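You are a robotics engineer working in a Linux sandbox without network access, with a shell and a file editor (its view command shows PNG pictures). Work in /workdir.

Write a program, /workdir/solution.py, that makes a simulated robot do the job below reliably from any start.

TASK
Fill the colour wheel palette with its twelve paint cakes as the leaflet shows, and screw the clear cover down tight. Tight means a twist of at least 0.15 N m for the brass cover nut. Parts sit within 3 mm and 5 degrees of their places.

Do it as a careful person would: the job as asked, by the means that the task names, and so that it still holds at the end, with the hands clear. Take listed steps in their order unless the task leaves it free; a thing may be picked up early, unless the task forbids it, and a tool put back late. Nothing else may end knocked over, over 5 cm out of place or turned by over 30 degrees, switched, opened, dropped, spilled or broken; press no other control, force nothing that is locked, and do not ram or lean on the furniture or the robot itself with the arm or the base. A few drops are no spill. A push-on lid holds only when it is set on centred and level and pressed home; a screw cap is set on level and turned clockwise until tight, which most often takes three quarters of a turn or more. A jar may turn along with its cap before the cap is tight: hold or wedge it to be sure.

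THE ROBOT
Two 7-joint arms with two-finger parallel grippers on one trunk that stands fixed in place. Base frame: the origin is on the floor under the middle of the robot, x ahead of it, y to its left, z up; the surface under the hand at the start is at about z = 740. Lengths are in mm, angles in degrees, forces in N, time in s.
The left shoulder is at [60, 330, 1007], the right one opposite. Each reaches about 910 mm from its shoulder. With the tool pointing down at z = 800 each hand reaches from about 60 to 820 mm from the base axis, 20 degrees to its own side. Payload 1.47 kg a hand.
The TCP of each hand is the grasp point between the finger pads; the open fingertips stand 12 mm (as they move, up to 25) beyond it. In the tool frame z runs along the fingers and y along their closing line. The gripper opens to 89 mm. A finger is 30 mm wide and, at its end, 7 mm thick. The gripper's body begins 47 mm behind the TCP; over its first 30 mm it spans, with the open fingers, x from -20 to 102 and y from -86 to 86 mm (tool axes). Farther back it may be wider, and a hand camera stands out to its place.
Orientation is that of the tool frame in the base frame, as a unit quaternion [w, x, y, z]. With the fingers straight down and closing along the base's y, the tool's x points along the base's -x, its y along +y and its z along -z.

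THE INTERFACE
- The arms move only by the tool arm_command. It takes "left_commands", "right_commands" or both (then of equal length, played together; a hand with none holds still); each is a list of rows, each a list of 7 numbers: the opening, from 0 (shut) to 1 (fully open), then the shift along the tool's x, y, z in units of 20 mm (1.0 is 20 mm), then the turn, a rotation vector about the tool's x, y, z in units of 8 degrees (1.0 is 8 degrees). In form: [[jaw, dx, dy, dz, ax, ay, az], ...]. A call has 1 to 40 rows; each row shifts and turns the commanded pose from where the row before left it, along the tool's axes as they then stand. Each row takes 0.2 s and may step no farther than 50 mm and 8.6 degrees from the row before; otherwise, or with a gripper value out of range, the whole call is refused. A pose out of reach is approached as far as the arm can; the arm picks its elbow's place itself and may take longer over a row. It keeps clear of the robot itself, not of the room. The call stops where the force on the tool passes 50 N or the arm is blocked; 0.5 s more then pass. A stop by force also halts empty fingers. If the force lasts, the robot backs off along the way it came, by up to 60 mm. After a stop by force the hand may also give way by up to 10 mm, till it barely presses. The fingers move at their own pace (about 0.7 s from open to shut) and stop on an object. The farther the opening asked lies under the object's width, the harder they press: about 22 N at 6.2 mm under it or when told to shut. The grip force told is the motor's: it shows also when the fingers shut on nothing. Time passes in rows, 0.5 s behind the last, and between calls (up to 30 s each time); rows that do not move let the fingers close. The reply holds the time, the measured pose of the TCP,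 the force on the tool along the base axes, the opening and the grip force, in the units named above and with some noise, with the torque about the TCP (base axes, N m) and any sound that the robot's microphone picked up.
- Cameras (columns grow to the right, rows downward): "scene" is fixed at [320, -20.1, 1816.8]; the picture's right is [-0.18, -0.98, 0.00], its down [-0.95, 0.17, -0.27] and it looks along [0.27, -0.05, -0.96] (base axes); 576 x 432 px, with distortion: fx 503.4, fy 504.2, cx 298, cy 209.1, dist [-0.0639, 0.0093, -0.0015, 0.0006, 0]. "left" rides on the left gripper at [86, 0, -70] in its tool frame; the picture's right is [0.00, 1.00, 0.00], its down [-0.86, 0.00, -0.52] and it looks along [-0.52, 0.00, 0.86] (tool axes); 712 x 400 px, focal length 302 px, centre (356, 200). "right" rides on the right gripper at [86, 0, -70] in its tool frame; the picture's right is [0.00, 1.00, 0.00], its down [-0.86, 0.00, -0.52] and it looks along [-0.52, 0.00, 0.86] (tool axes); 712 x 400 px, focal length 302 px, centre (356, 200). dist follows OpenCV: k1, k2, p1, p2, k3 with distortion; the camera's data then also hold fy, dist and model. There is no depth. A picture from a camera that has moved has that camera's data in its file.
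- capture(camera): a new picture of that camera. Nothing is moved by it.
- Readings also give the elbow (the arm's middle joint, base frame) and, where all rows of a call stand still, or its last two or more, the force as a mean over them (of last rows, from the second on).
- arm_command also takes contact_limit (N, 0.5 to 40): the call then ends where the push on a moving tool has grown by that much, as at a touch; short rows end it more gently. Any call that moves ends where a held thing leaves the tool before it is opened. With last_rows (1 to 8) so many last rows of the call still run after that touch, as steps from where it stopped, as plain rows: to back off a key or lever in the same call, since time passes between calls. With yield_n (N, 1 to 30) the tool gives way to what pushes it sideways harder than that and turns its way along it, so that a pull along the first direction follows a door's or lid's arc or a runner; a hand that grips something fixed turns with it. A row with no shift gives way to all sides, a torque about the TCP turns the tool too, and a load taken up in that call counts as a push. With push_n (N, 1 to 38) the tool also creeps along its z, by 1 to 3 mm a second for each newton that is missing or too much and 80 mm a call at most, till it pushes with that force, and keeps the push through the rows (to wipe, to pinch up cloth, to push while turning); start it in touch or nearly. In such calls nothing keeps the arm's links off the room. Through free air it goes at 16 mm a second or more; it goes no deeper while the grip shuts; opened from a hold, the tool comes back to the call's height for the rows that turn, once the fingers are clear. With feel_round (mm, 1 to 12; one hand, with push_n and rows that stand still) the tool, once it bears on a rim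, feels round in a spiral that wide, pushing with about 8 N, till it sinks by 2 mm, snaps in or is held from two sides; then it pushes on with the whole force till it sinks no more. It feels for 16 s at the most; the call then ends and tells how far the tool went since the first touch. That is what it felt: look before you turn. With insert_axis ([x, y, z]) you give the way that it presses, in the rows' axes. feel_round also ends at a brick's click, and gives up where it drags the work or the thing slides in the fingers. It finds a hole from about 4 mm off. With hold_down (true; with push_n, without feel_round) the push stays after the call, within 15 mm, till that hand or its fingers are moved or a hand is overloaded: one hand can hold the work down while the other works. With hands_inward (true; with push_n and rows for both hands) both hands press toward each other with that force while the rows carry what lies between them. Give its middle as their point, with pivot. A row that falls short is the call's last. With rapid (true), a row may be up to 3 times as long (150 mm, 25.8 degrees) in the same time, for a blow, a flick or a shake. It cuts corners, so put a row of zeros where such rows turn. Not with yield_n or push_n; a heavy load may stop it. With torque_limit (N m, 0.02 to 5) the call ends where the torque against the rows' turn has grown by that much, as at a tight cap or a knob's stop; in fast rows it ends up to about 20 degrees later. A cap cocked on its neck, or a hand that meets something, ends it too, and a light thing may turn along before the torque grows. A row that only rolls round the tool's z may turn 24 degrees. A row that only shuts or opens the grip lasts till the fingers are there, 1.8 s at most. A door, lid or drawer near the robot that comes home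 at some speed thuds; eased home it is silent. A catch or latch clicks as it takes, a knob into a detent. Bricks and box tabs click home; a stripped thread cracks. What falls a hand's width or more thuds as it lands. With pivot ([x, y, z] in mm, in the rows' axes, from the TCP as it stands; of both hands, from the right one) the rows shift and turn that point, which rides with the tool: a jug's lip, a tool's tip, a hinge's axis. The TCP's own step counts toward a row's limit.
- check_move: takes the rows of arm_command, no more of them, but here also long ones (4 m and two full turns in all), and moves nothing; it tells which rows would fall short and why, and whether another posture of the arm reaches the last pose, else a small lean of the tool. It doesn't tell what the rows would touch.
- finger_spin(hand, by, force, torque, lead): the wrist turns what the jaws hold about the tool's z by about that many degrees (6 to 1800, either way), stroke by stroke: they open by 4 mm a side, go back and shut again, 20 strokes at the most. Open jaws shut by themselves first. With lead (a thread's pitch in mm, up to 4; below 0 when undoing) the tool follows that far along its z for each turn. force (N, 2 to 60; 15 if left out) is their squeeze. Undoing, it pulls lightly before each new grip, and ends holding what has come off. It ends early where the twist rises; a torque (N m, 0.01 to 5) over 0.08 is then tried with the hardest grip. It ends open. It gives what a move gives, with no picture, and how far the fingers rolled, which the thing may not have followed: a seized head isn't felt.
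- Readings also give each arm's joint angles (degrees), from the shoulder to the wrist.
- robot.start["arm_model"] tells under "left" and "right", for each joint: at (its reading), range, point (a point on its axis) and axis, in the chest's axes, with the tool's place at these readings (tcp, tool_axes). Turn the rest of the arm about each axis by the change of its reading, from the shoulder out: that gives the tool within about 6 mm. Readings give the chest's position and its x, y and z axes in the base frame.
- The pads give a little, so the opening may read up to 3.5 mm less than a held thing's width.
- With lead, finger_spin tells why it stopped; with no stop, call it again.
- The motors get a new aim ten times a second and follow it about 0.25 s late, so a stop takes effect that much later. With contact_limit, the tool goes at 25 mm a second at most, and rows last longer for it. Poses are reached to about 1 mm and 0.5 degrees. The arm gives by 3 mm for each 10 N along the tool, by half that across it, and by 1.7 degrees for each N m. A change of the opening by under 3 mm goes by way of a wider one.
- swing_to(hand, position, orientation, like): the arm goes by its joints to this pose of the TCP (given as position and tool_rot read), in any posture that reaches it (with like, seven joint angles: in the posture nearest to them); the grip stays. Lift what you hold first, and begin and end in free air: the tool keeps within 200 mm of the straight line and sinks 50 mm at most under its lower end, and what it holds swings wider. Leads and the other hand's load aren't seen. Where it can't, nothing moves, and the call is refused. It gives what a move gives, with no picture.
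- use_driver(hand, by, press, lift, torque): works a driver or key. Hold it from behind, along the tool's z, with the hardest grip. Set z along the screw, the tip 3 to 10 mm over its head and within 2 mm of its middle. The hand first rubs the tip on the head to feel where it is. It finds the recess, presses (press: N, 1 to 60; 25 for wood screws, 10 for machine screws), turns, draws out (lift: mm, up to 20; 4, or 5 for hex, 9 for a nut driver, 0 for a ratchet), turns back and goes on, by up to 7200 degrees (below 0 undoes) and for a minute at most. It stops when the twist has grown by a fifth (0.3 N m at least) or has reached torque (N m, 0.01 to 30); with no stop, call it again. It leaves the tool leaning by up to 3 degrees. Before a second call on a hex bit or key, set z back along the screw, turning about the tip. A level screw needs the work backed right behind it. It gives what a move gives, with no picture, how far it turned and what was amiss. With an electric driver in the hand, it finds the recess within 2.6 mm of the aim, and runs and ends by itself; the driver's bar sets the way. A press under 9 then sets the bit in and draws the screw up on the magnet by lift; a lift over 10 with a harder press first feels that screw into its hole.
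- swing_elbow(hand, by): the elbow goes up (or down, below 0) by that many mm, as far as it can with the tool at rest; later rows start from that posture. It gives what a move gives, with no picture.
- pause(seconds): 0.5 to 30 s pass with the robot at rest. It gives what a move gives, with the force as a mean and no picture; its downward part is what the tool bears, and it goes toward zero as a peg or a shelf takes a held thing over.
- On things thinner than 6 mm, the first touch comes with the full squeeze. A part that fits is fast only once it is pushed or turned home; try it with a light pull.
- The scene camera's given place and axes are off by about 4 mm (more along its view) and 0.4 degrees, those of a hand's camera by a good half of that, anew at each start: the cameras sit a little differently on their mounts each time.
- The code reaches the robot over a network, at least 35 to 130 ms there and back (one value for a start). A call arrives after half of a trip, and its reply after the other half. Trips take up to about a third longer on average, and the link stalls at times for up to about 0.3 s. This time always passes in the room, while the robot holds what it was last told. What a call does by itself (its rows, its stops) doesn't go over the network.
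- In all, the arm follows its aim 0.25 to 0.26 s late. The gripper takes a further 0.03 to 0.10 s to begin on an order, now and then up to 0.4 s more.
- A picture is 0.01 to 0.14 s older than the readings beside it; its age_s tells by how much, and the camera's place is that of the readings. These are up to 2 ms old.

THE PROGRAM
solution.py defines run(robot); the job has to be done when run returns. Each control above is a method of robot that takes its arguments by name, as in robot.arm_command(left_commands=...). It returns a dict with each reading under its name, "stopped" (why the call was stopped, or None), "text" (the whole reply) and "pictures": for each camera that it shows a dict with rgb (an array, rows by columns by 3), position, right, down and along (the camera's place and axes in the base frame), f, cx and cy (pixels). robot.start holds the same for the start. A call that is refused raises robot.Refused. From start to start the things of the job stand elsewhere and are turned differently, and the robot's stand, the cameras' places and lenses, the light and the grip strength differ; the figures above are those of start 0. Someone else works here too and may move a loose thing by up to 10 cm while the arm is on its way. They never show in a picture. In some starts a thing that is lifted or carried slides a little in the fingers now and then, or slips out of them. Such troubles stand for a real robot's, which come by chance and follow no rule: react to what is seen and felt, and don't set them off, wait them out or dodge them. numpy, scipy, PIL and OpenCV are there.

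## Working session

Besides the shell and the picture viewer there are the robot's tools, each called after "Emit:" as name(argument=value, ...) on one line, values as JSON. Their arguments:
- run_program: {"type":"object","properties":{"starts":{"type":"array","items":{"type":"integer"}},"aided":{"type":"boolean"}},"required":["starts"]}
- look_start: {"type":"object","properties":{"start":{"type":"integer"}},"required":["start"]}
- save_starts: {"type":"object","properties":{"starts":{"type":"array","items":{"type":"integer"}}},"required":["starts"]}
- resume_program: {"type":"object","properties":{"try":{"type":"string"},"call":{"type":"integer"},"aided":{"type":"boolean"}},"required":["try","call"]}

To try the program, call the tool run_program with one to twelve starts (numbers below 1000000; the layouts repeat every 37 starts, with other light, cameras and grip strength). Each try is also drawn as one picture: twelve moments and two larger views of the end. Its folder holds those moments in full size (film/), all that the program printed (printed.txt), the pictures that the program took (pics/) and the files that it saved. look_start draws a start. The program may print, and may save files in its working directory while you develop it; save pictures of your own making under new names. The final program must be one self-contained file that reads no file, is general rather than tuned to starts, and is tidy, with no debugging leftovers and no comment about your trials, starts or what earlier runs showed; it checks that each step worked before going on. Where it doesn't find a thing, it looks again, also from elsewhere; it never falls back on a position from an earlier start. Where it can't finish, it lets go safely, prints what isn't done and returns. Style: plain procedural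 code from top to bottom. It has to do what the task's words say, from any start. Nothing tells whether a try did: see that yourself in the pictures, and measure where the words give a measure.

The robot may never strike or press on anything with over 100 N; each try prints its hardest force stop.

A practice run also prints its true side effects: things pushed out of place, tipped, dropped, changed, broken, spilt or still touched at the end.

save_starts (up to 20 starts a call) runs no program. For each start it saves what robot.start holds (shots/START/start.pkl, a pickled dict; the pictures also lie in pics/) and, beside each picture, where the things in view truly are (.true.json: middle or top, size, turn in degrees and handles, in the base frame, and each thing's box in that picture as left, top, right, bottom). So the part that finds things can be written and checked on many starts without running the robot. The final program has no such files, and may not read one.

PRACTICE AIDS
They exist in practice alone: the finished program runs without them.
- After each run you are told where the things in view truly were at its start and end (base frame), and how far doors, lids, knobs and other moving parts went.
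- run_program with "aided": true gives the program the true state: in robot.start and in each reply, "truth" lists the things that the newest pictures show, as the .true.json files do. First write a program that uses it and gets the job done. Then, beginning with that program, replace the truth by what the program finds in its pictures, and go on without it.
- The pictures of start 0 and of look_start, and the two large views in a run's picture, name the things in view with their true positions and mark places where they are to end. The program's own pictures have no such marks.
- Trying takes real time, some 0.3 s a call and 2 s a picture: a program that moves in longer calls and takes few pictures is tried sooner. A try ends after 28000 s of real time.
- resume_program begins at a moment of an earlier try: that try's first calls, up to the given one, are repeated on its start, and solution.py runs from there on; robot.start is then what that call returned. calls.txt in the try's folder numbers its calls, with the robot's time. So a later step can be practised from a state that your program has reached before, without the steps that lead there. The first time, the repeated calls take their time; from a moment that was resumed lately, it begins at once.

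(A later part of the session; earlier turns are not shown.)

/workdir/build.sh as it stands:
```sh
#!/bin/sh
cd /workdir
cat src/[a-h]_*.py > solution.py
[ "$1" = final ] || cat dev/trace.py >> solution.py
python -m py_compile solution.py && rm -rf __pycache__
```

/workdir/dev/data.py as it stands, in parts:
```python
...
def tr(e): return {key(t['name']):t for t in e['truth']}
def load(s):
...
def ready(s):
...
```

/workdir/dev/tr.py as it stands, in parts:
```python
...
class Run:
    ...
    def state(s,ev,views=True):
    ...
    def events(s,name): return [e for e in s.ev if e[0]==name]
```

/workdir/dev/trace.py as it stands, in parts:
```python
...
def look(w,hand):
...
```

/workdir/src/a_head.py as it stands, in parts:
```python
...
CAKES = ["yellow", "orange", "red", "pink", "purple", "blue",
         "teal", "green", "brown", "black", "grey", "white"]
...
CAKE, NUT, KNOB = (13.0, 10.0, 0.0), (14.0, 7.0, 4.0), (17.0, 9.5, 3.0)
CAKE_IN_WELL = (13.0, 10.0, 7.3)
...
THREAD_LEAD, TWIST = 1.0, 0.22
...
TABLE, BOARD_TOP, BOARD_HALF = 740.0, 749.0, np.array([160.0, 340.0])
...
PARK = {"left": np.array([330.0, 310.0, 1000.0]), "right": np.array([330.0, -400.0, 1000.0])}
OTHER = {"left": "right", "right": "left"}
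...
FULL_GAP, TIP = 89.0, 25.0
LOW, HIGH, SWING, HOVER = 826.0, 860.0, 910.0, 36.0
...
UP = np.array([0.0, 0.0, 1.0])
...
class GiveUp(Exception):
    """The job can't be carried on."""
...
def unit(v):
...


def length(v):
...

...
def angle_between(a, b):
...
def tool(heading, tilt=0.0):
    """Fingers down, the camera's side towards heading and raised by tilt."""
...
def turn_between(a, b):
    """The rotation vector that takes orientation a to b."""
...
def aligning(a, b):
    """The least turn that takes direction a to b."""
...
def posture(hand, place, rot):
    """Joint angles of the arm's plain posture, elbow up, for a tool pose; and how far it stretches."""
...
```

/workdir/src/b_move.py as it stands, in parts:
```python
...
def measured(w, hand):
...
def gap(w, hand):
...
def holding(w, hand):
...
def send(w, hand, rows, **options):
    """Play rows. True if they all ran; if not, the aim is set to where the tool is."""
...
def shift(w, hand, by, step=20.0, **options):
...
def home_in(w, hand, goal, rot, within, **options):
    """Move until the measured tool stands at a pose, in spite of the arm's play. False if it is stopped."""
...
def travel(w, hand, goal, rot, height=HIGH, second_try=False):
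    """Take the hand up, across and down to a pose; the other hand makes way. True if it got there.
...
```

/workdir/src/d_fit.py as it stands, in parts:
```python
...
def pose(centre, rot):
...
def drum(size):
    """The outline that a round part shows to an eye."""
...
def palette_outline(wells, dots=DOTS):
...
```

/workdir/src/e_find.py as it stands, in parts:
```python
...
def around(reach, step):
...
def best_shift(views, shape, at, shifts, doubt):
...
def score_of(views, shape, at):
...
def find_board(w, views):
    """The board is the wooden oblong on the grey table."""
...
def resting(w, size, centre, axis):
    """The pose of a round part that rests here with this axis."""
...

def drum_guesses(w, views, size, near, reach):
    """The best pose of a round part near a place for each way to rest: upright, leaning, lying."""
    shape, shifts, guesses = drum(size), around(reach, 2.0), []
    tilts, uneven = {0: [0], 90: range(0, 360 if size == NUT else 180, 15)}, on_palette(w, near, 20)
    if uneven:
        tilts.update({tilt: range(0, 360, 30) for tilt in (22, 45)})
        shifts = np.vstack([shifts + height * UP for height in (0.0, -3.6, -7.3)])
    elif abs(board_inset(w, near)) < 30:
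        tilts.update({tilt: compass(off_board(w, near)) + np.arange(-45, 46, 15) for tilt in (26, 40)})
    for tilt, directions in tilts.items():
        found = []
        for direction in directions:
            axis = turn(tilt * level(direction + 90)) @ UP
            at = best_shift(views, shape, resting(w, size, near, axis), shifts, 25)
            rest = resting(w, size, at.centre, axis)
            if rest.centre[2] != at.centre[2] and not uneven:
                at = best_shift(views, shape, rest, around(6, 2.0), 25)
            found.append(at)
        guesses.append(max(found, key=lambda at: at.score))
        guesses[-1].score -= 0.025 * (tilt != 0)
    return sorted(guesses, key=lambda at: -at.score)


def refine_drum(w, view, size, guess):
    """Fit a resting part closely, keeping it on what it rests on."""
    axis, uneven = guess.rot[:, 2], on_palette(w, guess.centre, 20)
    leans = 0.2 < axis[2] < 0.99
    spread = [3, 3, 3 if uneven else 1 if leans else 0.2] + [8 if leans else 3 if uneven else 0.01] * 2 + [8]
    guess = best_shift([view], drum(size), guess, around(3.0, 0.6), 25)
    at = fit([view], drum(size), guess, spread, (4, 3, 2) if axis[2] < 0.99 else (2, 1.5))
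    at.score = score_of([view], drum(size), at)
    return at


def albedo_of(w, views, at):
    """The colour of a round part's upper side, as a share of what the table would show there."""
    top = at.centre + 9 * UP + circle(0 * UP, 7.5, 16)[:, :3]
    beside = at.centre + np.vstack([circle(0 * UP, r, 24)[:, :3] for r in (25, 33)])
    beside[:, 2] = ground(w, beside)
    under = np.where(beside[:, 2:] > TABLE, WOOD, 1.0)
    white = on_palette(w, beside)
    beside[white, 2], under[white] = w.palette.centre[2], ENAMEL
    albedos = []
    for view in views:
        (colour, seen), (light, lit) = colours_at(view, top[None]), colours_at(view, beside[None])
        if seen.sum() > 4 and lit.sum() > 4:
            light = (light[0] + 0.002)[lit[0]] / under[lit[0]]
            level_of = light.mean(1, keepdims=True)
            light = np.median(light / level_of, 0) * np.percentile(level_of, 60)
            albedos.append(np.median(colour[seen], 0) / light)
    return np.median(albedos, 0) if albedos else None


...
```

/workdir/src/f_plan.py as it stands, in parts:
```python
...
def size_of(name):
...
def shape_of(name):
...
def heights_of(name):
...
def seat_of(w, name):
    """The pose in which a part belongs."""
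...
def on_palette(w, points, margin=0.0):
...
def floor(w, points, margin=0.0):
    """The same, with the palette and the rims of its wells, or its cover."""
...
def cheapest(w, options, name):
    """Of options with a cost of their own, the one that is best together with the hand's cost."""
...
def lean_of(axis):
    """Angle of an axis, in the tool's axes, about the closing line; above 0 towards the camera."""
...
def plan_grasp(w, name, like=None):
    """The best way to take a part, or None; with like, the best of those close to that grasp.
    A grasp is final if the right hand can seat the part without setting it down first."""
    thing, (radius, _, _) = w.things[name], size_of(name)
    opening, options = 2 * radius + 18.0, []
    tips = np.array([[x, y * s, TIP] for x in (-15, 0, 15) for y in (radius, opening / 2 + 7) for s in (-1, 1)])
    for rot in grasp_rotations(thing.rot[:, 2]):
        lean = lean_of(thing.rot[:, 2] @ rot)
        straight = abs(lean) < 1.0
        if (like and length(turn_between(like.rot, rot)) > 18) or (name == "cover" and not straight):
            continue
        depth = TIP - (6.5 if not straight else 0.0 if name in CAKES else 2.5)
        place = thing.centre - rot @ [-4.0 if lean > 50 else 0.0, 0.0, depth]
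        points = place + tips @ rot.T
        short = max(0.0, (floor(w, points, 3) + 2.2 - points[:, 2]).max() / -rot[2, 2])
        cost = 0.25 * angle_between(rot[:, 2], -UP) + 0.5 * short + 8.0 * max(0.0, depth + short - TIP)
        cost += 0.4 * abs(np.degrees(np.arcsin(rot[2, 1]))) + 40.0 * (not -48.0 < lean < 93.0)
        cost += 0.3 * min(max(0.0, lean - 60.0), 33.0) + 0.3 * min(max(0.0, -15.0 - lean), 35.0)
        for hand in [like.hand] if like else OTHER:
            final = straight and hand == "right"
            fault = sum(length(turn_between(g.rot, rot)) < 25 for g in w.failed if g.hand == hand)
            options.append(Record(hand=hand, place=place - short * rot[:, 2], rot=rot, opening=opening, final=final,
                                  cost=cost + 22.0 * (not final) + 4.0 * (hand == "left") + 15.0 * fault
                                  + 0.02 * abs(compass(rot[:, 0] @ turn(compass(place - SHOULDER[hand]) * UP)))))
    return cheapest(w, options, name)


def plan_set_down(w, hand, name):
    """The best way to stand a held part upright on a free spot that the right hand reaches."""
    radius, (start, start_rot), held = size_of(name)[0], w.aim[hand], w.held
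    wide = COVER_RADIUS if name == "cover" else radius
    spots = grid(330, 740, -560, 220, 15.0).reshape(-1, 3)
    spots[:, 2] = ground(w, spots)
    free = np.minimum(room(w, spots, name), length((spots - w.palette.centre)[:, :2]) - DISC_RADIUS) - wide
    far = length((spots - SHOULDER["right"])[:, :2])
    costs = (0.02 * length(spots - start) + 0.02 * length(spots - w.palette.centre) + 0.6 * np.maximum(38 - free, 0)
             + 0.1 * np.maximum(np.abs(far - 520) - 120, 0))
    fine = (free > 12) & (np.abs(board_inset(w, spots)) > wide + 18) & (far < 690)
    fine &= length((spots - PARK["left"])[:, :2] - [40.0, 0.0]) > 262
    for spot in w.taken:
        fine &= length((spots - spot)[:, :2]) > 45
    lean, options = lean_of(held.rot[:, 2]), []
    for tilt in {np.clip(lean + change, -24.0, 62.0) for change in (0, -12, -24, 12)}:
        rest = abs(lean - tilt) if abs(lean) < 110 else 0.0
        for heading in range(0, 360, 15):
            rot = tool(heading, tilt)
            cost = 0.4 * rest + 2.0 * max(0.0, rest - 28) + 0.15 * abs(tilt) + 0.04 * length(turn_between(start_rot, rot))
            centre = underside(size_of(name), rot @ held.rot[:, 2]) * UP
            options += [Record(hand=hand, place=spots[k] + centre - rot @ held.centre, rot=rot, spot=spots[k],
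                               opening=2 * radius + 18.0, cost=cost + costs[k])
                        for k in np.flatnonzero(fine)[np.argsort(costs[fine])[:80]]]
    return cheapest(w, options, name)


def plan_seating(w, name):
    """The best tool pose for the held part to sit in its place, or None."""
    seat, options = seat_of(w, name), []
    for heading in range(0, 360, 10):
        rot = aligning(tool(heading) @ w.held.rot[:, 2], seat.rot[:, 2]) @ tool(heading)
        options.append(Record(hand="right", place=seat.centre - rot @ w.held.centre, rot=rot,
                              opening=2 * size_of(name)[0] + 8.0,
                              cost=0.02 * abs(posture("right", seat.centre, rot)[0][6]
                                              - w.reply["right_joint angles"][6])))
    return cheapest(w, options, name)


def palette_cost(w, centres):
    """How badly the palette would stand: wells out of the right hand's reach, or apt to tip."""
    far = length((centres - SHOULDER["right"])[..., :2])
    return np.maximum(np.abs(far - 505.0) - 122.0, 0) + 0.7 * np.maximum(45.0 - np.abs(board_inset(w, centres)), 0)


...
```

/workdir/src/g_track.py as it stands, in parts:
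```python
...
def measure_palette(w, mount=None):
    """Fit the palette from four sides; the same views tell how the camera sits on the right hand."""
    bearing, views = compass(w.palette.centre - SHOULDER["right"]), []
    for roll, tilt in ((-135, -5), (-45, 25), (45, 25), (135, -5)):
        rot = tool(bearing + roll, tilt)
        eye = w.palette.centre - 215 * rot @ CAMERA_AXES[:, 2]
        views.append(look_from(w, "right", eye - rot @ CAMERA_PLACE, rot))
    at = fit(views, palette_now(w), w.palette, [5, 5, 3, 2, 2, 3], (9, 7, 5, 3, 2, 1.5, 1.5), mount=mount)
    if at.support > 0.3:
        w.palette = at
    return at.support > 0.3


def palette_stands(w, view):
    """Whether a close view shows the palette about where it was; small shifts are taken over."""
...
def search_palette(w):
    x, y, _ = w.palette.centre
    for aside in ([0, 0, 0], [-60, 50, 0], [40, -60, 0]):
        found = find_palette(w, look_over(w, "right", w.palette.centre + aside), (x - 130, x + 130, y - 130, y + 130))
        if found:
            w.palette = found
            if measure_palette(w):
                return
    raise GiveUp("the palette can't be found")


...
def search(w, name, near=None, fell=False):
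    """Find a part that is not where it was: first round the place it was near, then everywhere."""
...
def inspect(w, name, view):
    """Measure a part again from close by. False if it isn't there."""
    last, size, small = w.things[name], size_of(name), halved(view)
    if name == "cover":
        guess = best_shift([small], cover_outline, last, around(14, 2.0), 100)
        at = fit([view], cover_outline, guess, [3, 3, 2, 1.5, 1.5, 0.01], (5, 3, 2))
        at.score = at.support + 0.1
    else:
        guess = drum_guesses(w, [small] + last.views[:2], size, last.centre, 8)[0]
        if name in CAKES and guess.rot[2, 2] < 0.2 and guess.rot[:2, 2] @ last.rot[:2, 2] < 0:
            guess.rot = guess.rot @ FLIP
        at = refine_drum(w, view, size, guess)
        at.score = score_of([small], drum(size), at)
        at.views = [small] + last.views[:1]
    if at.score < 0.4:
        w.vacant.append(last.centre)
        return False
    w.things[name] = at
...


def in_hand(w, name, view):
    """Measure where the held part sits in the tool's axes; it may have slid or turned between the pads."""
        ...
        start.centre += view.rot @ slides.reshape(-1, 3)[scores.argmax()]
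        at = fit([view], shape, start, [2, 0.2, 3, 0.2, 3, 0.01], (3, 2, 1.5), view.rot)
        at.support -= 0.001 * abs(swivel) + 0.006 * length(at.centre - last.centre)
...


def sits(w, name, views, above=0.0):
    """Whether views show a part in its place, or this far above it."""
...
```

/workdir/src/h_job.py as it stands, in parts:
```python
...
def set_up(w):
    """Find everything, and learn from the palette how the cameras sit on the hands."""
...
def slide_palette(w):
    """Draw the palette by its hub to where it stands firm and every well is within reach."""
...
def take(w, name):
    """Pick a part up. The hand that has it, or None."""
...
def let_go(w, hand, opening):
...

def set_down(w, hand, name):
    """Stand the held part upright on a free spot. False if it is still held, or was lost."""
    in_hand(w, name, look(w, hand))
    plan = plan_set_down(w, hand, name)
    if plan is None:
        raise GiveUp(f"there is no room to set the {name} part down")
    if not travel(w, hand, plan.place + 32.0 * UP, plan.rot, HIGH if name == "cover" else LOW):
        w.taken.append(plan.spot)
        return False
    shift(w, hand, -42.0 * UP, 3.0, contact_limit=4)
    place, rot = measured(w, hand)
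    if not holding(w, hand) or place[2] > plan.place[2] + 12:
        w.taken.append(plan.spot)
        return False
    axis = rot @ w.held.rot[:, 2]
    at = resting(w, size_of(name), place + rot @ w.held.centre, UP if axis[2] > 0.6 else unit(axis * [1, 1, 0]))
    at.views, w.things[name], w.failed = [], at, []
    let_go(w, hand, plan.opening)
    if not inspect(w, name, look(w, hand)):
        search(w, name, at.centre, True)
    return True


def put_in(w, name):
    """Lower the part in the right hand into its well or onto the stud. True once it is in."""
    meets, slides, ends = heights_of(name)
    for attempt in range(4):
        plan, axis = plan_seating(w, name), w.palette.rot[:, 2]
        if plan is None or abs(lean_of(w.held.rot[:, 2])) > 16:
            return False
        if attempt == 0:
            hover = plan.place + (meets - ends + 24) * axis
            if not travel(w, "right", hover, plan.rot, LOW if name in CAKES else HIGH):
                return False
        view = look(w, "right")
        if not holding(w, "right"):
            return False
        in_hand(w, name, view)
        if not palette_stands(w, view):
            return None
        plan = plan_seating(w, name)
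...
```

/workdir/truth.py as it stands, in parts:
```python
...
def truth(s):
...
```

```bash
cd /workdir && python - <<'E'
p='src/e_find.py'; s=open(p).read()
s=s.replace('''    tilts, uneven = {0: [0], 90: range(0, 360 if size == NUT else 180, 15)}, on_palette(w, near, 20)
    if uneven:
''','''    tilts = {0: [0], 90: range(0, 360, 15), 180: [0]} if size == NUT else {0: [0], 90: range(0, 180, 15)}
    if uneven(w, near):
''').replace("if rest.centre[2] != at.centre[2] and not uneven:","if rest.centre[2] != at.centre[2] and not uneven(w, near):")
s=s.replace('''def drum_guesses(''','''def uneven(w, point):
    return on_palette(w, point, 20) and not ("cover" in w.seated and on_palette(w, point, -10))


def drum_guesses(''')
a=s.index('def refine_drum('); b=s.index('def albedo_of(')
s=s[:a]+'''def refine_drum(w, views, size, guess):
    """Fit a resting part closely to the first view; where its height isn't known, to all of them."""
    rough, leans = uneven(w, guess.centre), 0.2 < guess.rot[2, 2] < 0.99
    spread = [3, 3, 3 if rough else 1 if leans else 0.2] + [8 if leans or rough else 0.01] * 2 + [8]
    guess = best_shift(views[:1], drum(size), guess, around(3.0, 0.6), 25)
    return fit(views if rough else views[:1], drum(size), guess, spread,
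               (4, 3, 2, 1.5) if rough or guess.rot[2, 2] < 0.99 else (2, 1.5))


'''+s[b:]
open(p,'w').write(s)

p='src/f_plan.py'; s=open(p).read()
s=s.replace('''        short = max(0.0, (floor(w, points, 3) + 2.2 - points[:, 2]).max() / -rot[2, 2])
        cost = 0.25 * angle_between(rot[:, 2], -UP) + 0.5 * short + 8.0 * max(0.0, depth + short - TIP)
''','''        short = max(0.0, (floor(w, points, 3) + 2.2 - points[:, 2]).max())
        cost = 0.25 * angle_between(rot[:, 2], -UP) + 0.5 * short + 8.0 * max(0.0, depth - short * rot[2, 2] - TIP)
''').replace("place=place - short * rot[:, 2], rot=rot","place=place + short * UP, rot=rot")
s=s.replace('''        cost += 0.4 * abs(np.degrees(np.arcsin(rot[2, 1]))) + 40.0 * (not -48.0 < lean < 93.0)
        cost += 0.3 * min(max(0.0, lean - 60.0), 33.0) + 0.3 * min(max(0.0, -15.0 - lean), 35.0)
''','''        cost += 0.4 * abs(np.degrees(np.arcsin(rot[2, 1])))
        cost += np.interp(lean, [-130, -52, -48, -15, 60, 93, 97, 230], [90, 50, 10, 0, 0, 10, 30, 110])
''')
s=s.replace('''        rest = abs(lean - tilt) if abs(lean) < 110 else 0.0
''','''        rest = min(abs(lean - tilt), 45.0)
''')
open(p,'w').write(s)

p='src/g_track.py'; s=open(p).read()
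s=s.replace("at = refine_drum(w, view, size, guess)","at = refine_drum(w, [view] + last.views, size, guess)")
s=s.replace("at = fit([view], shape, start, [2, 0.2, 3, 0.2, 3, 0.01], (3, 2, 1.5), view.rot)","at = fit([view], shape, start, [2, 0.2, 3, 0.2, 3, 0.01], (5, 3, 2, 1.5), view.rot)")
s=s.replace('''            if measure_palette(w):
                return
''','''            if holding(w, "right") or measure_palette(w):
                return
''')
s=s.replace("at.score = at.support + 0.1","at.score = score_of([small], cover_outline, at)")
s=s.replace("at.support > 0.3:\n        w.palette = at\n    return at.support > 0.3","at.support > 0.25:\n        w.palette = at\n    return at.support > 0.25")
a=s.index('def sits(')
s=s[:a]+'''def sits(w, name, views):
    """Whether views show a part in its place."""
    seat, shape = seat_of(w, name), drum(CAKE_IN_WELL) if name in CAKES else shape_of(name)
    at = fit(views, shape, seat, [1, 1, 1.5, 4, 4, 0.01], (4, 3, 2, 1.5), seat.rot)
    return at.support > 0.3 and length(at.centre - seat.centre) < 2.8 and length(turn_between(seat.rot, at.rot)) < 6


'''
open(p,'w').write(s)

p='src/h_job.py'; s=open(p).read()
a=s.index('def set_down(')
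s=s[:a]+'''def set_down(w, hand, name):
    """Stand the held part on a free spot, as upright as the hand allows, unless it slips out on the way."""
    tried = []
    while holding(w, hand):
        in_hand(w, name, look(w, hand))
        plan = plan_set_down(w, hand, name, tried)
        if plan is None or len(tried) > 4:
            raise GiveUp(f"there is no room to set the {name} part down")
        tried.append(plan.spot)
        if not travel(w, hand, plan.place + 32.0 * UP, plan.rot, HIGH if name == "cover" else LOW):
            continue
        shift(w, hand, -42.0 * UP, 3.0, contact_limit=4)
        place, rot = measured(w, hand)
        if holding(w, hand) and place[2] < plan.place[2] + 12:
            axis = rot @ w.held.rot[:, 2]
            at = resting(w, size_of(name), place + rot @ w.held.centre, UP if axis[2] > 0.6 else unit(axis * [1, 1, 0]))
            at.views, w.things[name], w.failed = [], at, []
            let_go(w, hand, plan.opening)
            if not inspect(w, name, look(w, hand)):
                search(w, name, at.centre, True)
            return
        shift(w, hand, 25.0 * UP, 8.0)


def aim_at_seat(w, name):
    """Bring the held part over its place and measure both. The pose in which it will sit, or None."""
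    meets, _, ends = heights_of(name)
    for _ in range(3):
        plan = plan_seating(w, name)
        if plan is None or not travel(w, "right", plan.place + (meets - ends + 24) * w.palette.rot[:, 2], plan.rot,
                                      LOW if name in CAKES else HIGH):
            return None
        view = look(w, "right")
        if not holding(w, "right"):
            return None
        in_hand(w, name, view)
        if palette_stands(w, view):
            closer = plan_seating(w, name, plan)
            if closer is None or length(closer.place - plan.place) < 12:
                return closer
        else:
            search_palette(w)
    return None


def put_in(w, name):
    """Lower the part in the right hand into its well or onto the stud. True once it is down."""
    meets, slides, ends = heights_of(name)
    for _ in range(3):
        plan, axis = aim_at_seat(w, name), w.palette.rot[:, 2]
        if plan is None:
            return False
        for clear, within in ((8.0, 1.0), (2.5, 0.35)):
            home_in(w, "right", plan.place + (meets - ends + clear) * axis, plan.rot, within, contact_limit=5)
        shift(w, "right", (slides - meets - 6) * axis, 2.5, contact_limit=5)
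        for feel in (True, False):
            if not holding(w, "right"):
                return False
            if (measured(w, "right")[0] - plan.place) @ axis + ends < slides + 2.8:
                return True
            if feel:
                send(w, "right", [[0.0] * 7] * 3, push_n=5, feel_round=3, insert_axis=(-axis @ plan.rot).tolist())
                w.aim["right"] = measured(w, "right")
        shift(w, "right", ((plan.place - measured(w, "right")[0]) @ axis + meets - ends + 8) * axis, 5.0)
    return False


def spin(w, by, torque):
    """Turn the nut clockwise. True if the twist rose to the torque."""
    w.reply = w.robot.finger_spin(hand="right", by=by, torque=torque, lead=THREAD_LEAD)
    w.aim["right"], w.jaw["right"] = measured(w, "right"), max(gap(w, "right"), 1.0) / FULL_GAP
    return "twist" in (w.reply["stopped"] or "")


def screw_down(w):
    """Run the nut down gently, then tighten it a little at a time. True if it is tight."""
    for _ in range(5):
        if spin(w, 720, 0.07):
            return any(spin(w, 30, TWIST) for _ in range(3))
        if w.reply["stopped"]:
            break
    return False


def bring_home(w, name):
    """Take a part to its place, by way of a free spot if it can't go there as it is held."""
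    w.failed, w.vacant = [], []
    for _ in range(14):
        if name not in w.things:
            search(w, name)
        if length(w.things[name].centre - seat_of(w, name).centre) < 5 and sits(w, name, w.things[name].views):
            break
        hand = take(w, name)
        if hand is None:
            continue
        if hand == "right" and put_in(w, name):
            w.tight = name == "nut" and screw_down(w)
            let_go(w, hand, 2 * size_of(name)[0] + 8.0)
            view = look(w, hand)
            if not palette_stands(w, view):
                search_palette(w)
            elif sits(w, name, [view]):
                break
        set_down(w, hand, name)
        if name not in w.things:
            search(w, name, measured(w, hand)[0], True)
    else:
        raise GiveUp(f"the {name} part won't go to its place")
    w.things.pop(name, None)
    w.seated.append(name)


def run(robot):
    w = Record(robot=robot, reply=robot.start, jaw={hand: 1.0 for hand in OTHER},
               mount={hand: np.zeros(6) for hand in OTHER}, leaflet=np.array([790.0, 0.0, TABLE]),
               things={}, seated=[], failed=[], vacant=[], tight=False)
    w.aim = {hand: measured(w, hand) for hand in OTHER}
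    try:
        set_up(w)
        slide_palette(w)
        for name in CAKES + ["cover", "nut"]:
            bring_home(w, name)
    except (GiveUp, robot.Refused) as reason:
        print("Stopped:", reason)
    for hand in OTHER:
        travel(w, hand, PARK[hand], tool(0))
    missing = [name for name in CAKES + ["cover", "nut"] if name not in w.seated]
    print("Not in place: " + ", ".join(missing) if missing else "Done." if w.tight else "The nut isn't tight.")
'''
open(p,'w').write(s)

p='src/f_plan.py'; s=open(p).read()
s=s.replace("def plan_set_down(w, hand, name):","def plan_set_down(w, hand, name, tried):").replace("for spot in w.taken:","for spot in tried:")
a=s.index('def plan_seating('); b=s.index('def palette_cost(')
s=s[:a]+'''def plan_seating(w, name, like=None):
    """The best tool pose for the held part to sit in its place, or None; with like, at that heading."""
    seat, axis, options = seat_of(w, name), w.held.rot[:, 2], []
    if abs(lean_of(axis)) > 16:
        return None
    for heading in [like.heading] if like else range(0, 360, 10):
        rot = aligning(tool(heading) @ axis, seat.rot[:, 2]) @ tool(heading)
        roll = posture("right", seat.centre, rot)[0][6] - w.reply["right_joint angles"][6]
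        options.append(Record(hand="right", place=seat.centre - rot @ w.held.centre, rot=rot, heading=heading,
                              opening=2 * size_of(name)[0] + 8.0, cost=0.02 * abs(roll)))
    return cheapest(w, options, name)


'''+s[b:]
open(p,'w').write(s)
E
cat > /tmp/x.py <<'E'
exec(open('/workdir/dev/tr.py').read())
np.set_printoptions(precision=1)
R=Run('013'); ims=[]
_fit=fit
def fit(*a,**k):
    r=_fit(*a,**k); F.append(r); return r
F=[];o=[];o2=[]
for e in R.events('palette_stands'):
    w=R.state(e,False); v=R.view(e[1][0]); p=w.palette; palette_stands(w,v); o.append(F[-1].support)
    w.palette=pose(p.centre+[14,9,0],p.rot); palette_stands(w,v); o2.append(F[-1].support)
print(np.round(o,2).tolist()); print(np.round(o2,2).tolist())
for e in R.events('sits'):
    n,ids=e[1][:2]
    if not ids: continue
    w=R.state(e,False); r=sits(w,n,[R.view(ids[0])]); print(n,r,'%.2f %.1f %.1f'%(F[-1].support,length(F[-1].centre-seat_of(w,n).centre),angle_between(F[-1].rot[:,2],UP)),end=' | ')
print()
for e in R.events('inspect'):
    n,i=e[1]
    if n not in('nut','cover','teal','grey'): continue
    w=R.state(e,n); v=R.view(i); r=inspect(w,n,v); t=w.things[n]; print(n,i,r,t.centre-v.truth[n]['centre'],'%.0f'%angle_between(t.rot[:,2],UP),v.truth[n]['tilt'],'%.2f'%t.score)
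    if i==87:
        g=plan_grasp(w,n); print(g.place,angle_between(g.rot[:,2],-UP),lean_of(t.rot[:,2]@g.rot),g.cost,(t.centre-g.place)@g.rot)
for s in (1,4,18,33):
    w,V,T=load(s); print(s,find_board(w,V[:8]),round(F[-1].support,2),end=' ')
    w,V,T=ready(s); C=[v for v in V if v.tag=='calib' and v.hand=='right']; print(round(fit(C,palette_outline(range(12)),w.palette,[5,5,3,2,2,3],(3,2,1.5,1.5)).support,2))
E
python /tmp/x.py
```

```text
[0.59, 0.65, 0.52, 0.58, 0.56, 0.61, 0.53, 0.6, 0.59, 0.61, 0.56, 0.61, 0.57, 0.61, 0.56, 0.59, 0.54, 0.58, 0.56, 0.57, 0.57, 0.59, 0.58, 0.6, 0.54, 0.61, 0.52, 0.65, 0.5, 0.6, 0.51, 0.58]
[0.14, 0.14, 0.14, 0.13, 0.12, 0.11, 0.11, 0.12, 0.13, 0.11, 0.11, 0.12, 0.13, 0.12, 0.12, 0.12, 0.14, 0.14, 0.14, 0.14, 0.19, 0.19, 0.14, 0.14, 0.1, 0.12, 0.12, 0.13, 0.14, 0.13, 0.13, 0.14]
yellow True 0.72 0.7 0.8 | orange True 0.59 0.8 1.6 | red True 0.58 0.5 0.4 | pink True 0.74 0.6 0.7 | purple True 0.82 0.5 1.6 | blue True 0.69 0.7 0.8 | teal True 0.63 0.5 0.5 | green True 0.59 0.5 1.0 | brown True 0.73 0.3 1.5 | black True 0.78 0.6 1.4 | grey True 0.50 0.2 1.6 | white True 0.65 0.6 2.7 | cover True 0.80 1.4 0.3 | nut False 0.11 0.3 1.7 | nut False 0.09 0.7 1.3 | nut True 0.84 0.4 0.1 | 
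teal 43 True [-0.5  1.  -0.1] 90 90 0.74
teal 45 True [0.6 0.4 0. ] 0 0 0.75
teal 46 True [ 0.2  0.1 -0. ] 0 0 0.70
grey 64 True [0.4 0.5 0. ] 29 27 0.68
grey 66 True [ 0.1  0.4 -0.1] 0 0 0.72
grey 67 True [-0.5  0.4 -0. ] 0 0 0.59
cover 73 True [0.6 0.4 1.1] 0 0 0.82
nut 76 True [ 0.1  0.1 -0.1] 0 0 0.71
nut 87 True [-0.2 -0.1  0.1] 180 178 0.63
[ 577.  -109.4  812.5] 15.999999999999995 164.0000732093538 114.68385744370258 [-2.1  0.  25. ]
nut 88 True [-0.6  0.   0.1] 180 178 0.69
nut 99 True [-0.3  0.8 -0.1] 0 2 0.71
1 True 0.56 0.66
4 True 0.47 0.71
18 True 0.38 0.73
33 True 0.31 0.74
```

```bash
cd /workdir && ./build.sh && cat > dev/sum.py <<'E'
import sys,glob,re
# condensed view of traces: only the unusual
for pat in sys.argv[1:]:
  for d in sorted(glob.glob(f'/workdir/runs/{pat}*')):
    try: L=open(d+'/trace.txt').read().split('\n')
    except Exception: print(d,'no trace'); continue
    print('##',d.split('/')[-1],open(d+'/printed.txt').read().replace('\n',' | ')[-200:],'feel',sum('feel_round' in l for l in L),'setdown',sum('plan_set_down' in l for l in L))
    cur='';held=None;num=lambda s:[float(x) for x in re.findall(r'-?\d+\.?\d*',s)]
    for l in L:
        t=re.sub(r' +',' ',l).strip().replace('stopped in row','row')
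        if '=====' in t: cur=t.split()[-1]; continue
        show=any(k in t for k in ('False','None','FAILED','search','!!','Error','Traceback','File ')) and not re.search(r'cost\d+ False|plan_slide None',t)
        if '! ' in t and 'feel_round' not in t and not('finger_spin' in t and (t.endswith('720.0') or 'twist' in t)): show=True
        if 'feel_round' in t and 'it sank' not in t: show=True
        if 'plan_slide [' in t: show=True
        m=re.search(r'cost(\d+)',t)
        if m and int(m.group(1))>65: show=True
        if ' take ' in t and 'held' in t: held=num(t.split('held')[1])
        if 'in_hand' in t and held:
            h=num(t.split('->')[1]); 
            if abs(h[0]-held[0])+abs(h[2]-held[2])>1.6 or abs(h[3]-held[3])>3 or h[4]<.5: show=True; t+=' was %s'%held
            held=h[:4]
        if 'inspect' in t and 'true' in t and 'True' in t:
            a=num(t.split('True')[1].split('true')[0]); b=num(t.split('true')[1])
            if max(abs(a[k]-b[k]) for k in range(3))>2 or abs(a[3]-b[3])>7 or a[5]<.48: show=True
        if 'sits' in t and 'true' in t and num(t.split('true')[1])[3]>5: show=True
        if re.match(r'[a-z]+ \[',t) and 'true' in t:
            a=num(t.split('true')[0]); b=num(t.split('true')[1])
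            if max(abs(a[k]-b[k]) for k in range(3))>4 or abs(a[3]-b[3])>15: show=True
        if show: print('  ',cur,t[:210])
E
```

```text
(no output)
```

Emit:
run_program(starts=[1,4,9,14], aided=true)

```text
start 1: the program ran to its end; ended at 1195 s after 664 calls; force stops 0; side effects: none; picture: runs/014_start1/film.png
truly, at the start (base frame, mm): colour wheel palette middle [386.0, -86.0, 776.0], turned -179.0 degrees; yellow paint cake middle [760.0, 203.0, 759.0], turned -164.0 degrees; orange paint cake middle [795.0, 140.0, 753.0], turned 91.0 degrees; red paint cake middle [662.0, 29.0, 759.0], turned -12.0 degrees; pink paint cake middle [739.0, -17.0, 759.0], turned 177.0 degrees; purple paint cake middle [598.0, 161.0, 759.0], turned 131.0 degrees; blue paint cake middle [600.0, 7.0, 759.0], turned 22.0 degrees; teal paint cake middle [598.0, 223.0, 759.0], turned -170.0 degrees; green paint cake middle [655.0, 106.0, 759.0], turned 178.0 degrees; brown paint cake middle [717.0, 273.0, 750.0], turned -34.0 degrees; black paint cake middle [358.0, 250.0, 750.0], turned 77.0 degrees; grey paint cake middle [427.0, 53.0, 753.0], turned 93.0 degrees; white paint cake middle [505.0, 142.0, 759.0], turned 19.0 degrees; clear palette cover middle [638.0, -383.0, 758.0], turned 76.0 degrees; brass cover nut middle [714.0, -95.0, 756.0], turned 125.0 degrees; paint project board middle [610.0, -115.0, 744.0], turned -90.0 degrees
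truly, at the end (base frame, mm): colour wheel palette middle [375.0, -101.0, 776.0], turned -171.0 degrees; yellow paint cake middle [387.0, -175.0, 765.0], turned -169.0 degrees; orange paint cake middle [349.0, -171.0, 763.0], turned 132.0 degrees; red paint cake middle [318.0, -148.0, 761.0], turned -74.0 degrees; pink paint cake middle [302.0, -113.0, 760.0], turned -180.0 degrees; purple paint cake middle [306.0, -75.0, 760.0], turned 67.0 degrees; blue paint cake middle [328.0, -43.0, 761.0], turned 41.0 degrees; teal paint cake middle [364.0, -27.0, 763.0], turned 175.0 degrees; green paint cake middle [403.0, -31.0, 765.0], turned 142.0 degrees; brown paint cake middle [434.0, -54.0, 767.0], turned -105.0 degrees; black paint cake middle [449.0, -89.0, 768.0], turned -35.0 degrees; grey paint cake middle [445.0, -128.0, 768.0], turned 22.0 degrees; white paint cake middle [423.0, -160.0, 767.0], turned 25.0 degrees; clear palette cover middle [375.0, -101.0, 785.0], turned 126.0 degrees; brass cover nut middle [374.0, -101.0, 802.0], turned 108.0 degrees
Done.
calls 664 pics 97 cpu 96

start 4: the program ran to its end; ended at 1130 s after 652 calls; force stops 0; side effects: none; picture: runs/014_start4/film.png
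truly, at the start (base frame, mm): colour wheel palette middle [656.0, -53.0, 780.0], turned 89.0 degrees; yellow paint cake middle [389.0, 96.0, 750.0], turned 44.0 degrees; orange paint cake middle [617.0, 160.0, 759.0], turned -164.0 degrees; red paint cake middle [714.0, 322.0, 750.0], turned 39.0 degrees; pink paint cake middle [615.0, 333.0, 750.0], turned 58.0 degrees; purple paint cake middle [489.0, -1.0, 750.0], turned -69.0 degrees; blue paint cake middle [611.0, 225.0, 759.0], turned -14.0 degrees; teal paint cake middle [573.0, 300.0, 753.0], turned -180.0 degrees; green paint cake middle [685.0, 253.0, 759.0], turned 53.0 degrees; brown paint cake middle [827.0, 241.0, 759.0], turned -121.0 degrees; black paint cake middle [808.0, -30.0, 759.0], turned 4.0 degrees; grey paint cake middle [857.0, 58.0, 759.0], turned 135.0 degrees; white paint cake middle [710.0, 120.0, 759.0], turned -35.0 degrees; clear palette cover middle [709.0, -396.0, 758.0], turned 149.0 degrees; brass cover nut middle [643.0, -234.0, 756.0], turned 175.0 degrees
truly, at the end (base frame, mm): colour wheel palette middle [627.0, -63.0, 780.0], turned 89.0 degrees; yellow paint cake middle [552.0, -61.0, 768.0], turned 7.0 degrees; orange paint cake middle [563.0, -24.0, 768.0], turned -130.0 degrees; red paint cake middle [592.0, 3.0, 768.0], turned 38.0 degrees; pink paint cake middle [629.0, 12.0, 768.0], turned 38.0 degrees; purple paint cake middle [667.0, 1.0, 768.0], turned -120.0 degrees; blue paint cake middle [693.0, -27.0, 768.0], turned -100.0 degrees; teal paint cake middle [702.0, -64.0, 768.0], turned -28.0 degrees; green paint cake middle [691.0, -102.0, 768.0], turned 80.0 degrees; brown paint cake middle [663.0, -129.0, 768.0], turned -79.0 degrees; black paint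 cake middle [625.0, -138.0, 768.0], turned 48.0 degrees; grey paint cake middle [588.0, -127.0, 768.0], turned 86.0 degrees; white paint cake middle [561.0, -99.0, 768.0], turned 51.0 degrees; clear palette cover middle [627.0, -63.0, 789.0], turned 175.0 degrees; brass cover nut middle [627.0, -63.0, 806.0], turned 159.0 degrees
Done.
calls 652 pics 96 cpu 98

start 9: the program ran to its end; ended at 913 s after 520 calls; force stops 0; side effects: none; picture: runs/014_start9/film.png
truly, at the start (base frame, mm): colour wheel palette middle [460.0, -213.0, 780.0], turned 6.0 degrees; yellow paint cake middle [724.0, -99.0, 759.0], turned 88.0 degrees; orange paint cake middle [522.0, 219.0, 750.0], turned -110.0 degrees; red paint cake middle [461.0, -25.0, 759.0], turned 66.0 degrees; pink paint cake middle [458.0, 26.0, 759.0], turned -71.0 degrees; purple paint cake middle [405.0, 109.0, 750.0], turned -173.0 degrees; blue paint cake middle [732.0, 56.0, 759.0], turned 18.0 degrees; teal paint cake middle [814.0, 176.0, 750.0], turned -35.0 degrees; green paint cake middle [482.0, 107.0, 759.0], turned -11.0 degrees; brown paint cake middle [436.0, 168.0, 754.0], turned -45.0 degrees; black paint cake middle [540.0, 136.0, 759.0], turned -103.0 degrees; grey paint cake middle [515.0, -33.0, 759.0], turned -161.0 degrees; white paint cake middle [514.0, 60.0, 759.0], turned -123.0 degrees; clear palette cover middle [647.0, -464.0, 758.0], turned -91.0 degrees; brass cover nut middle [482.0, -376.0, 756.0], turned 147.0 degrees; paint project board middle [610.0, -165.0, 744.0], turned -90.0 degrees
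truly, at the end (base frame, mm): colour wheel palette middle [495.0, -212.0, 780.0], turned 7.0 degrees; yellow paint cake middle [485.0, -138.0, 768.0], turned 99.0 degrees; orange paint cake middle [524.0, -143.0, 768.0], turned -144.0 degrees; red paint cake middle [554.0, -167.0, 768.0], turned 116.0 degrees; pink paint cake middle [569.0, -203.0, 768.0], turned -170.0 degrees; purple paint cake middle [563.0, -241.0, 768.0], turned -132.0 degrees; blue paint cake middle [539.0, -272.0, 768.0], turned 33.0 degrees; teal paint cake middle [504.0, -286.0, 768.0], turned -47.0 degrees; green paint cake middle [465.0, -281.0, 768.0], turned -50.0 degrees; brown paint cake middle [435.0, -257.0, 768.0], turned -111.0 degrees; black paint cake middle [420.0, -221.0, 768.0], turned 172.0 degrees; grey paint cake middle [425.0, -183.0, 768.0], turned -110.0 degrees; white paint cake middle [450.0, -152.0, 768.0], turned -122.0 degrees; clear palette cover middle [495.0, -212.0, 789.0], turned -51.0 degrees; brass cover nut middle [495.0, -212.0, 806.0], turned 146.0 degrees; paint project board middle [610.0, -165.0, 744.0], turned -90.0 degrees
Done.
calls 520 pics 81 cpu 73

start 14: the program ran to its end; ended at 926 s after 535 calls; force stops 0; side effects: none; picture: runs/014_start14/film.png
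truly, at the start (base frame, mm): colour wheel palette middle [569.0, -155.0, 780.0], turned -90.0 degrees; yellow paint cake middle [623.0, 204.0, 753.0], turned 1.0 degrees; orange paint cake middle [522.0, 255.0, 750.0], turned 10.0 degrees; red paint cake middle [739.0, 162.0, 759.0], turned -178.0 degrees; pink paint cake middle [409.0, 29.0, 750.0], turned 169.0 degrees; purple paint cake middle [743.0, 84.0, 759.0], turned -18.0 degrees; blue paint cake middle [609.0, 11.0, 759.0], turned 74.0 degrees; teal paint cake middle [407.0, -184.0, 750.0], turned 88.0 degrees; green paint cake middle [514.0, 145.0, 759.0], turned -178.0 degrees; brown paint cake middle [365.0, -22.0, 750.0], turned -33.0 degrees; black paint cake middle [363.0, -105.0, 750.0], turned 60.0 degrees; grey paint cake middle [468.0, 36.0, 759.0], turned 35.0 degrees; white paint cake middle [441.0, 140.0, 754.0], turned 9.0 degrees; clear palette cover middle [662.0, -441.0, 758.0], turned 178.0 degrees; brass cover nut middle [440.0, -321.0, 751.0], turned -134.0 degrees; paint project board middle [609.0, -155.0, 744.0], turned -90.0 degrees
truly, at the end (base frame, mm): colour wheel palette middle [569.0, -155.0, 780.0], turned -90.0 degrees; yellow paint cake middle [643.0, -156.0, 768.0], turned -33.0 degrees; orange paint cake middle [633.0, -193.0, 768.0], turned 45.0 degrees; red paint cake middle [606.0, -221.0, 768.0], turned -171.0 degrees; pink paint cake middle [568.0, -230.0, 768.0], turned 129.0 degrees; purple paint cake middle [531.0, -220.0, 768.0], turned -55.0 degrees; blue paint cake middle [503.0, -192.0, 768.0], turned 5.0 degrees; teal paint cake middle [493.0, -155.0, 768.0], turned 168.0 degrees; green paint cake middle [504.0, -117.0, 768.0], turned -144.0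 degrees; brown paint cake middle [532.0, -91.0, 768.0], turned -43.0 degrees; black paint cake middle [569.0, -81.0, 768.0], turned 40.0 degrees; grey paint cake middle [606.0, -91.0, 768.0], turned -16.0 degrees; white paint cake middle [633.0, -118.0, 768.0], turned -93.0 degrees; clear palette cover middle [568.0, -155.0, 789.0], turned -152.0 degrees; brass cover nut middle [569.0, -155.0, 806.0], turned -151.0 degrees
Done.
calls 535 pics 76 cpu 70
```

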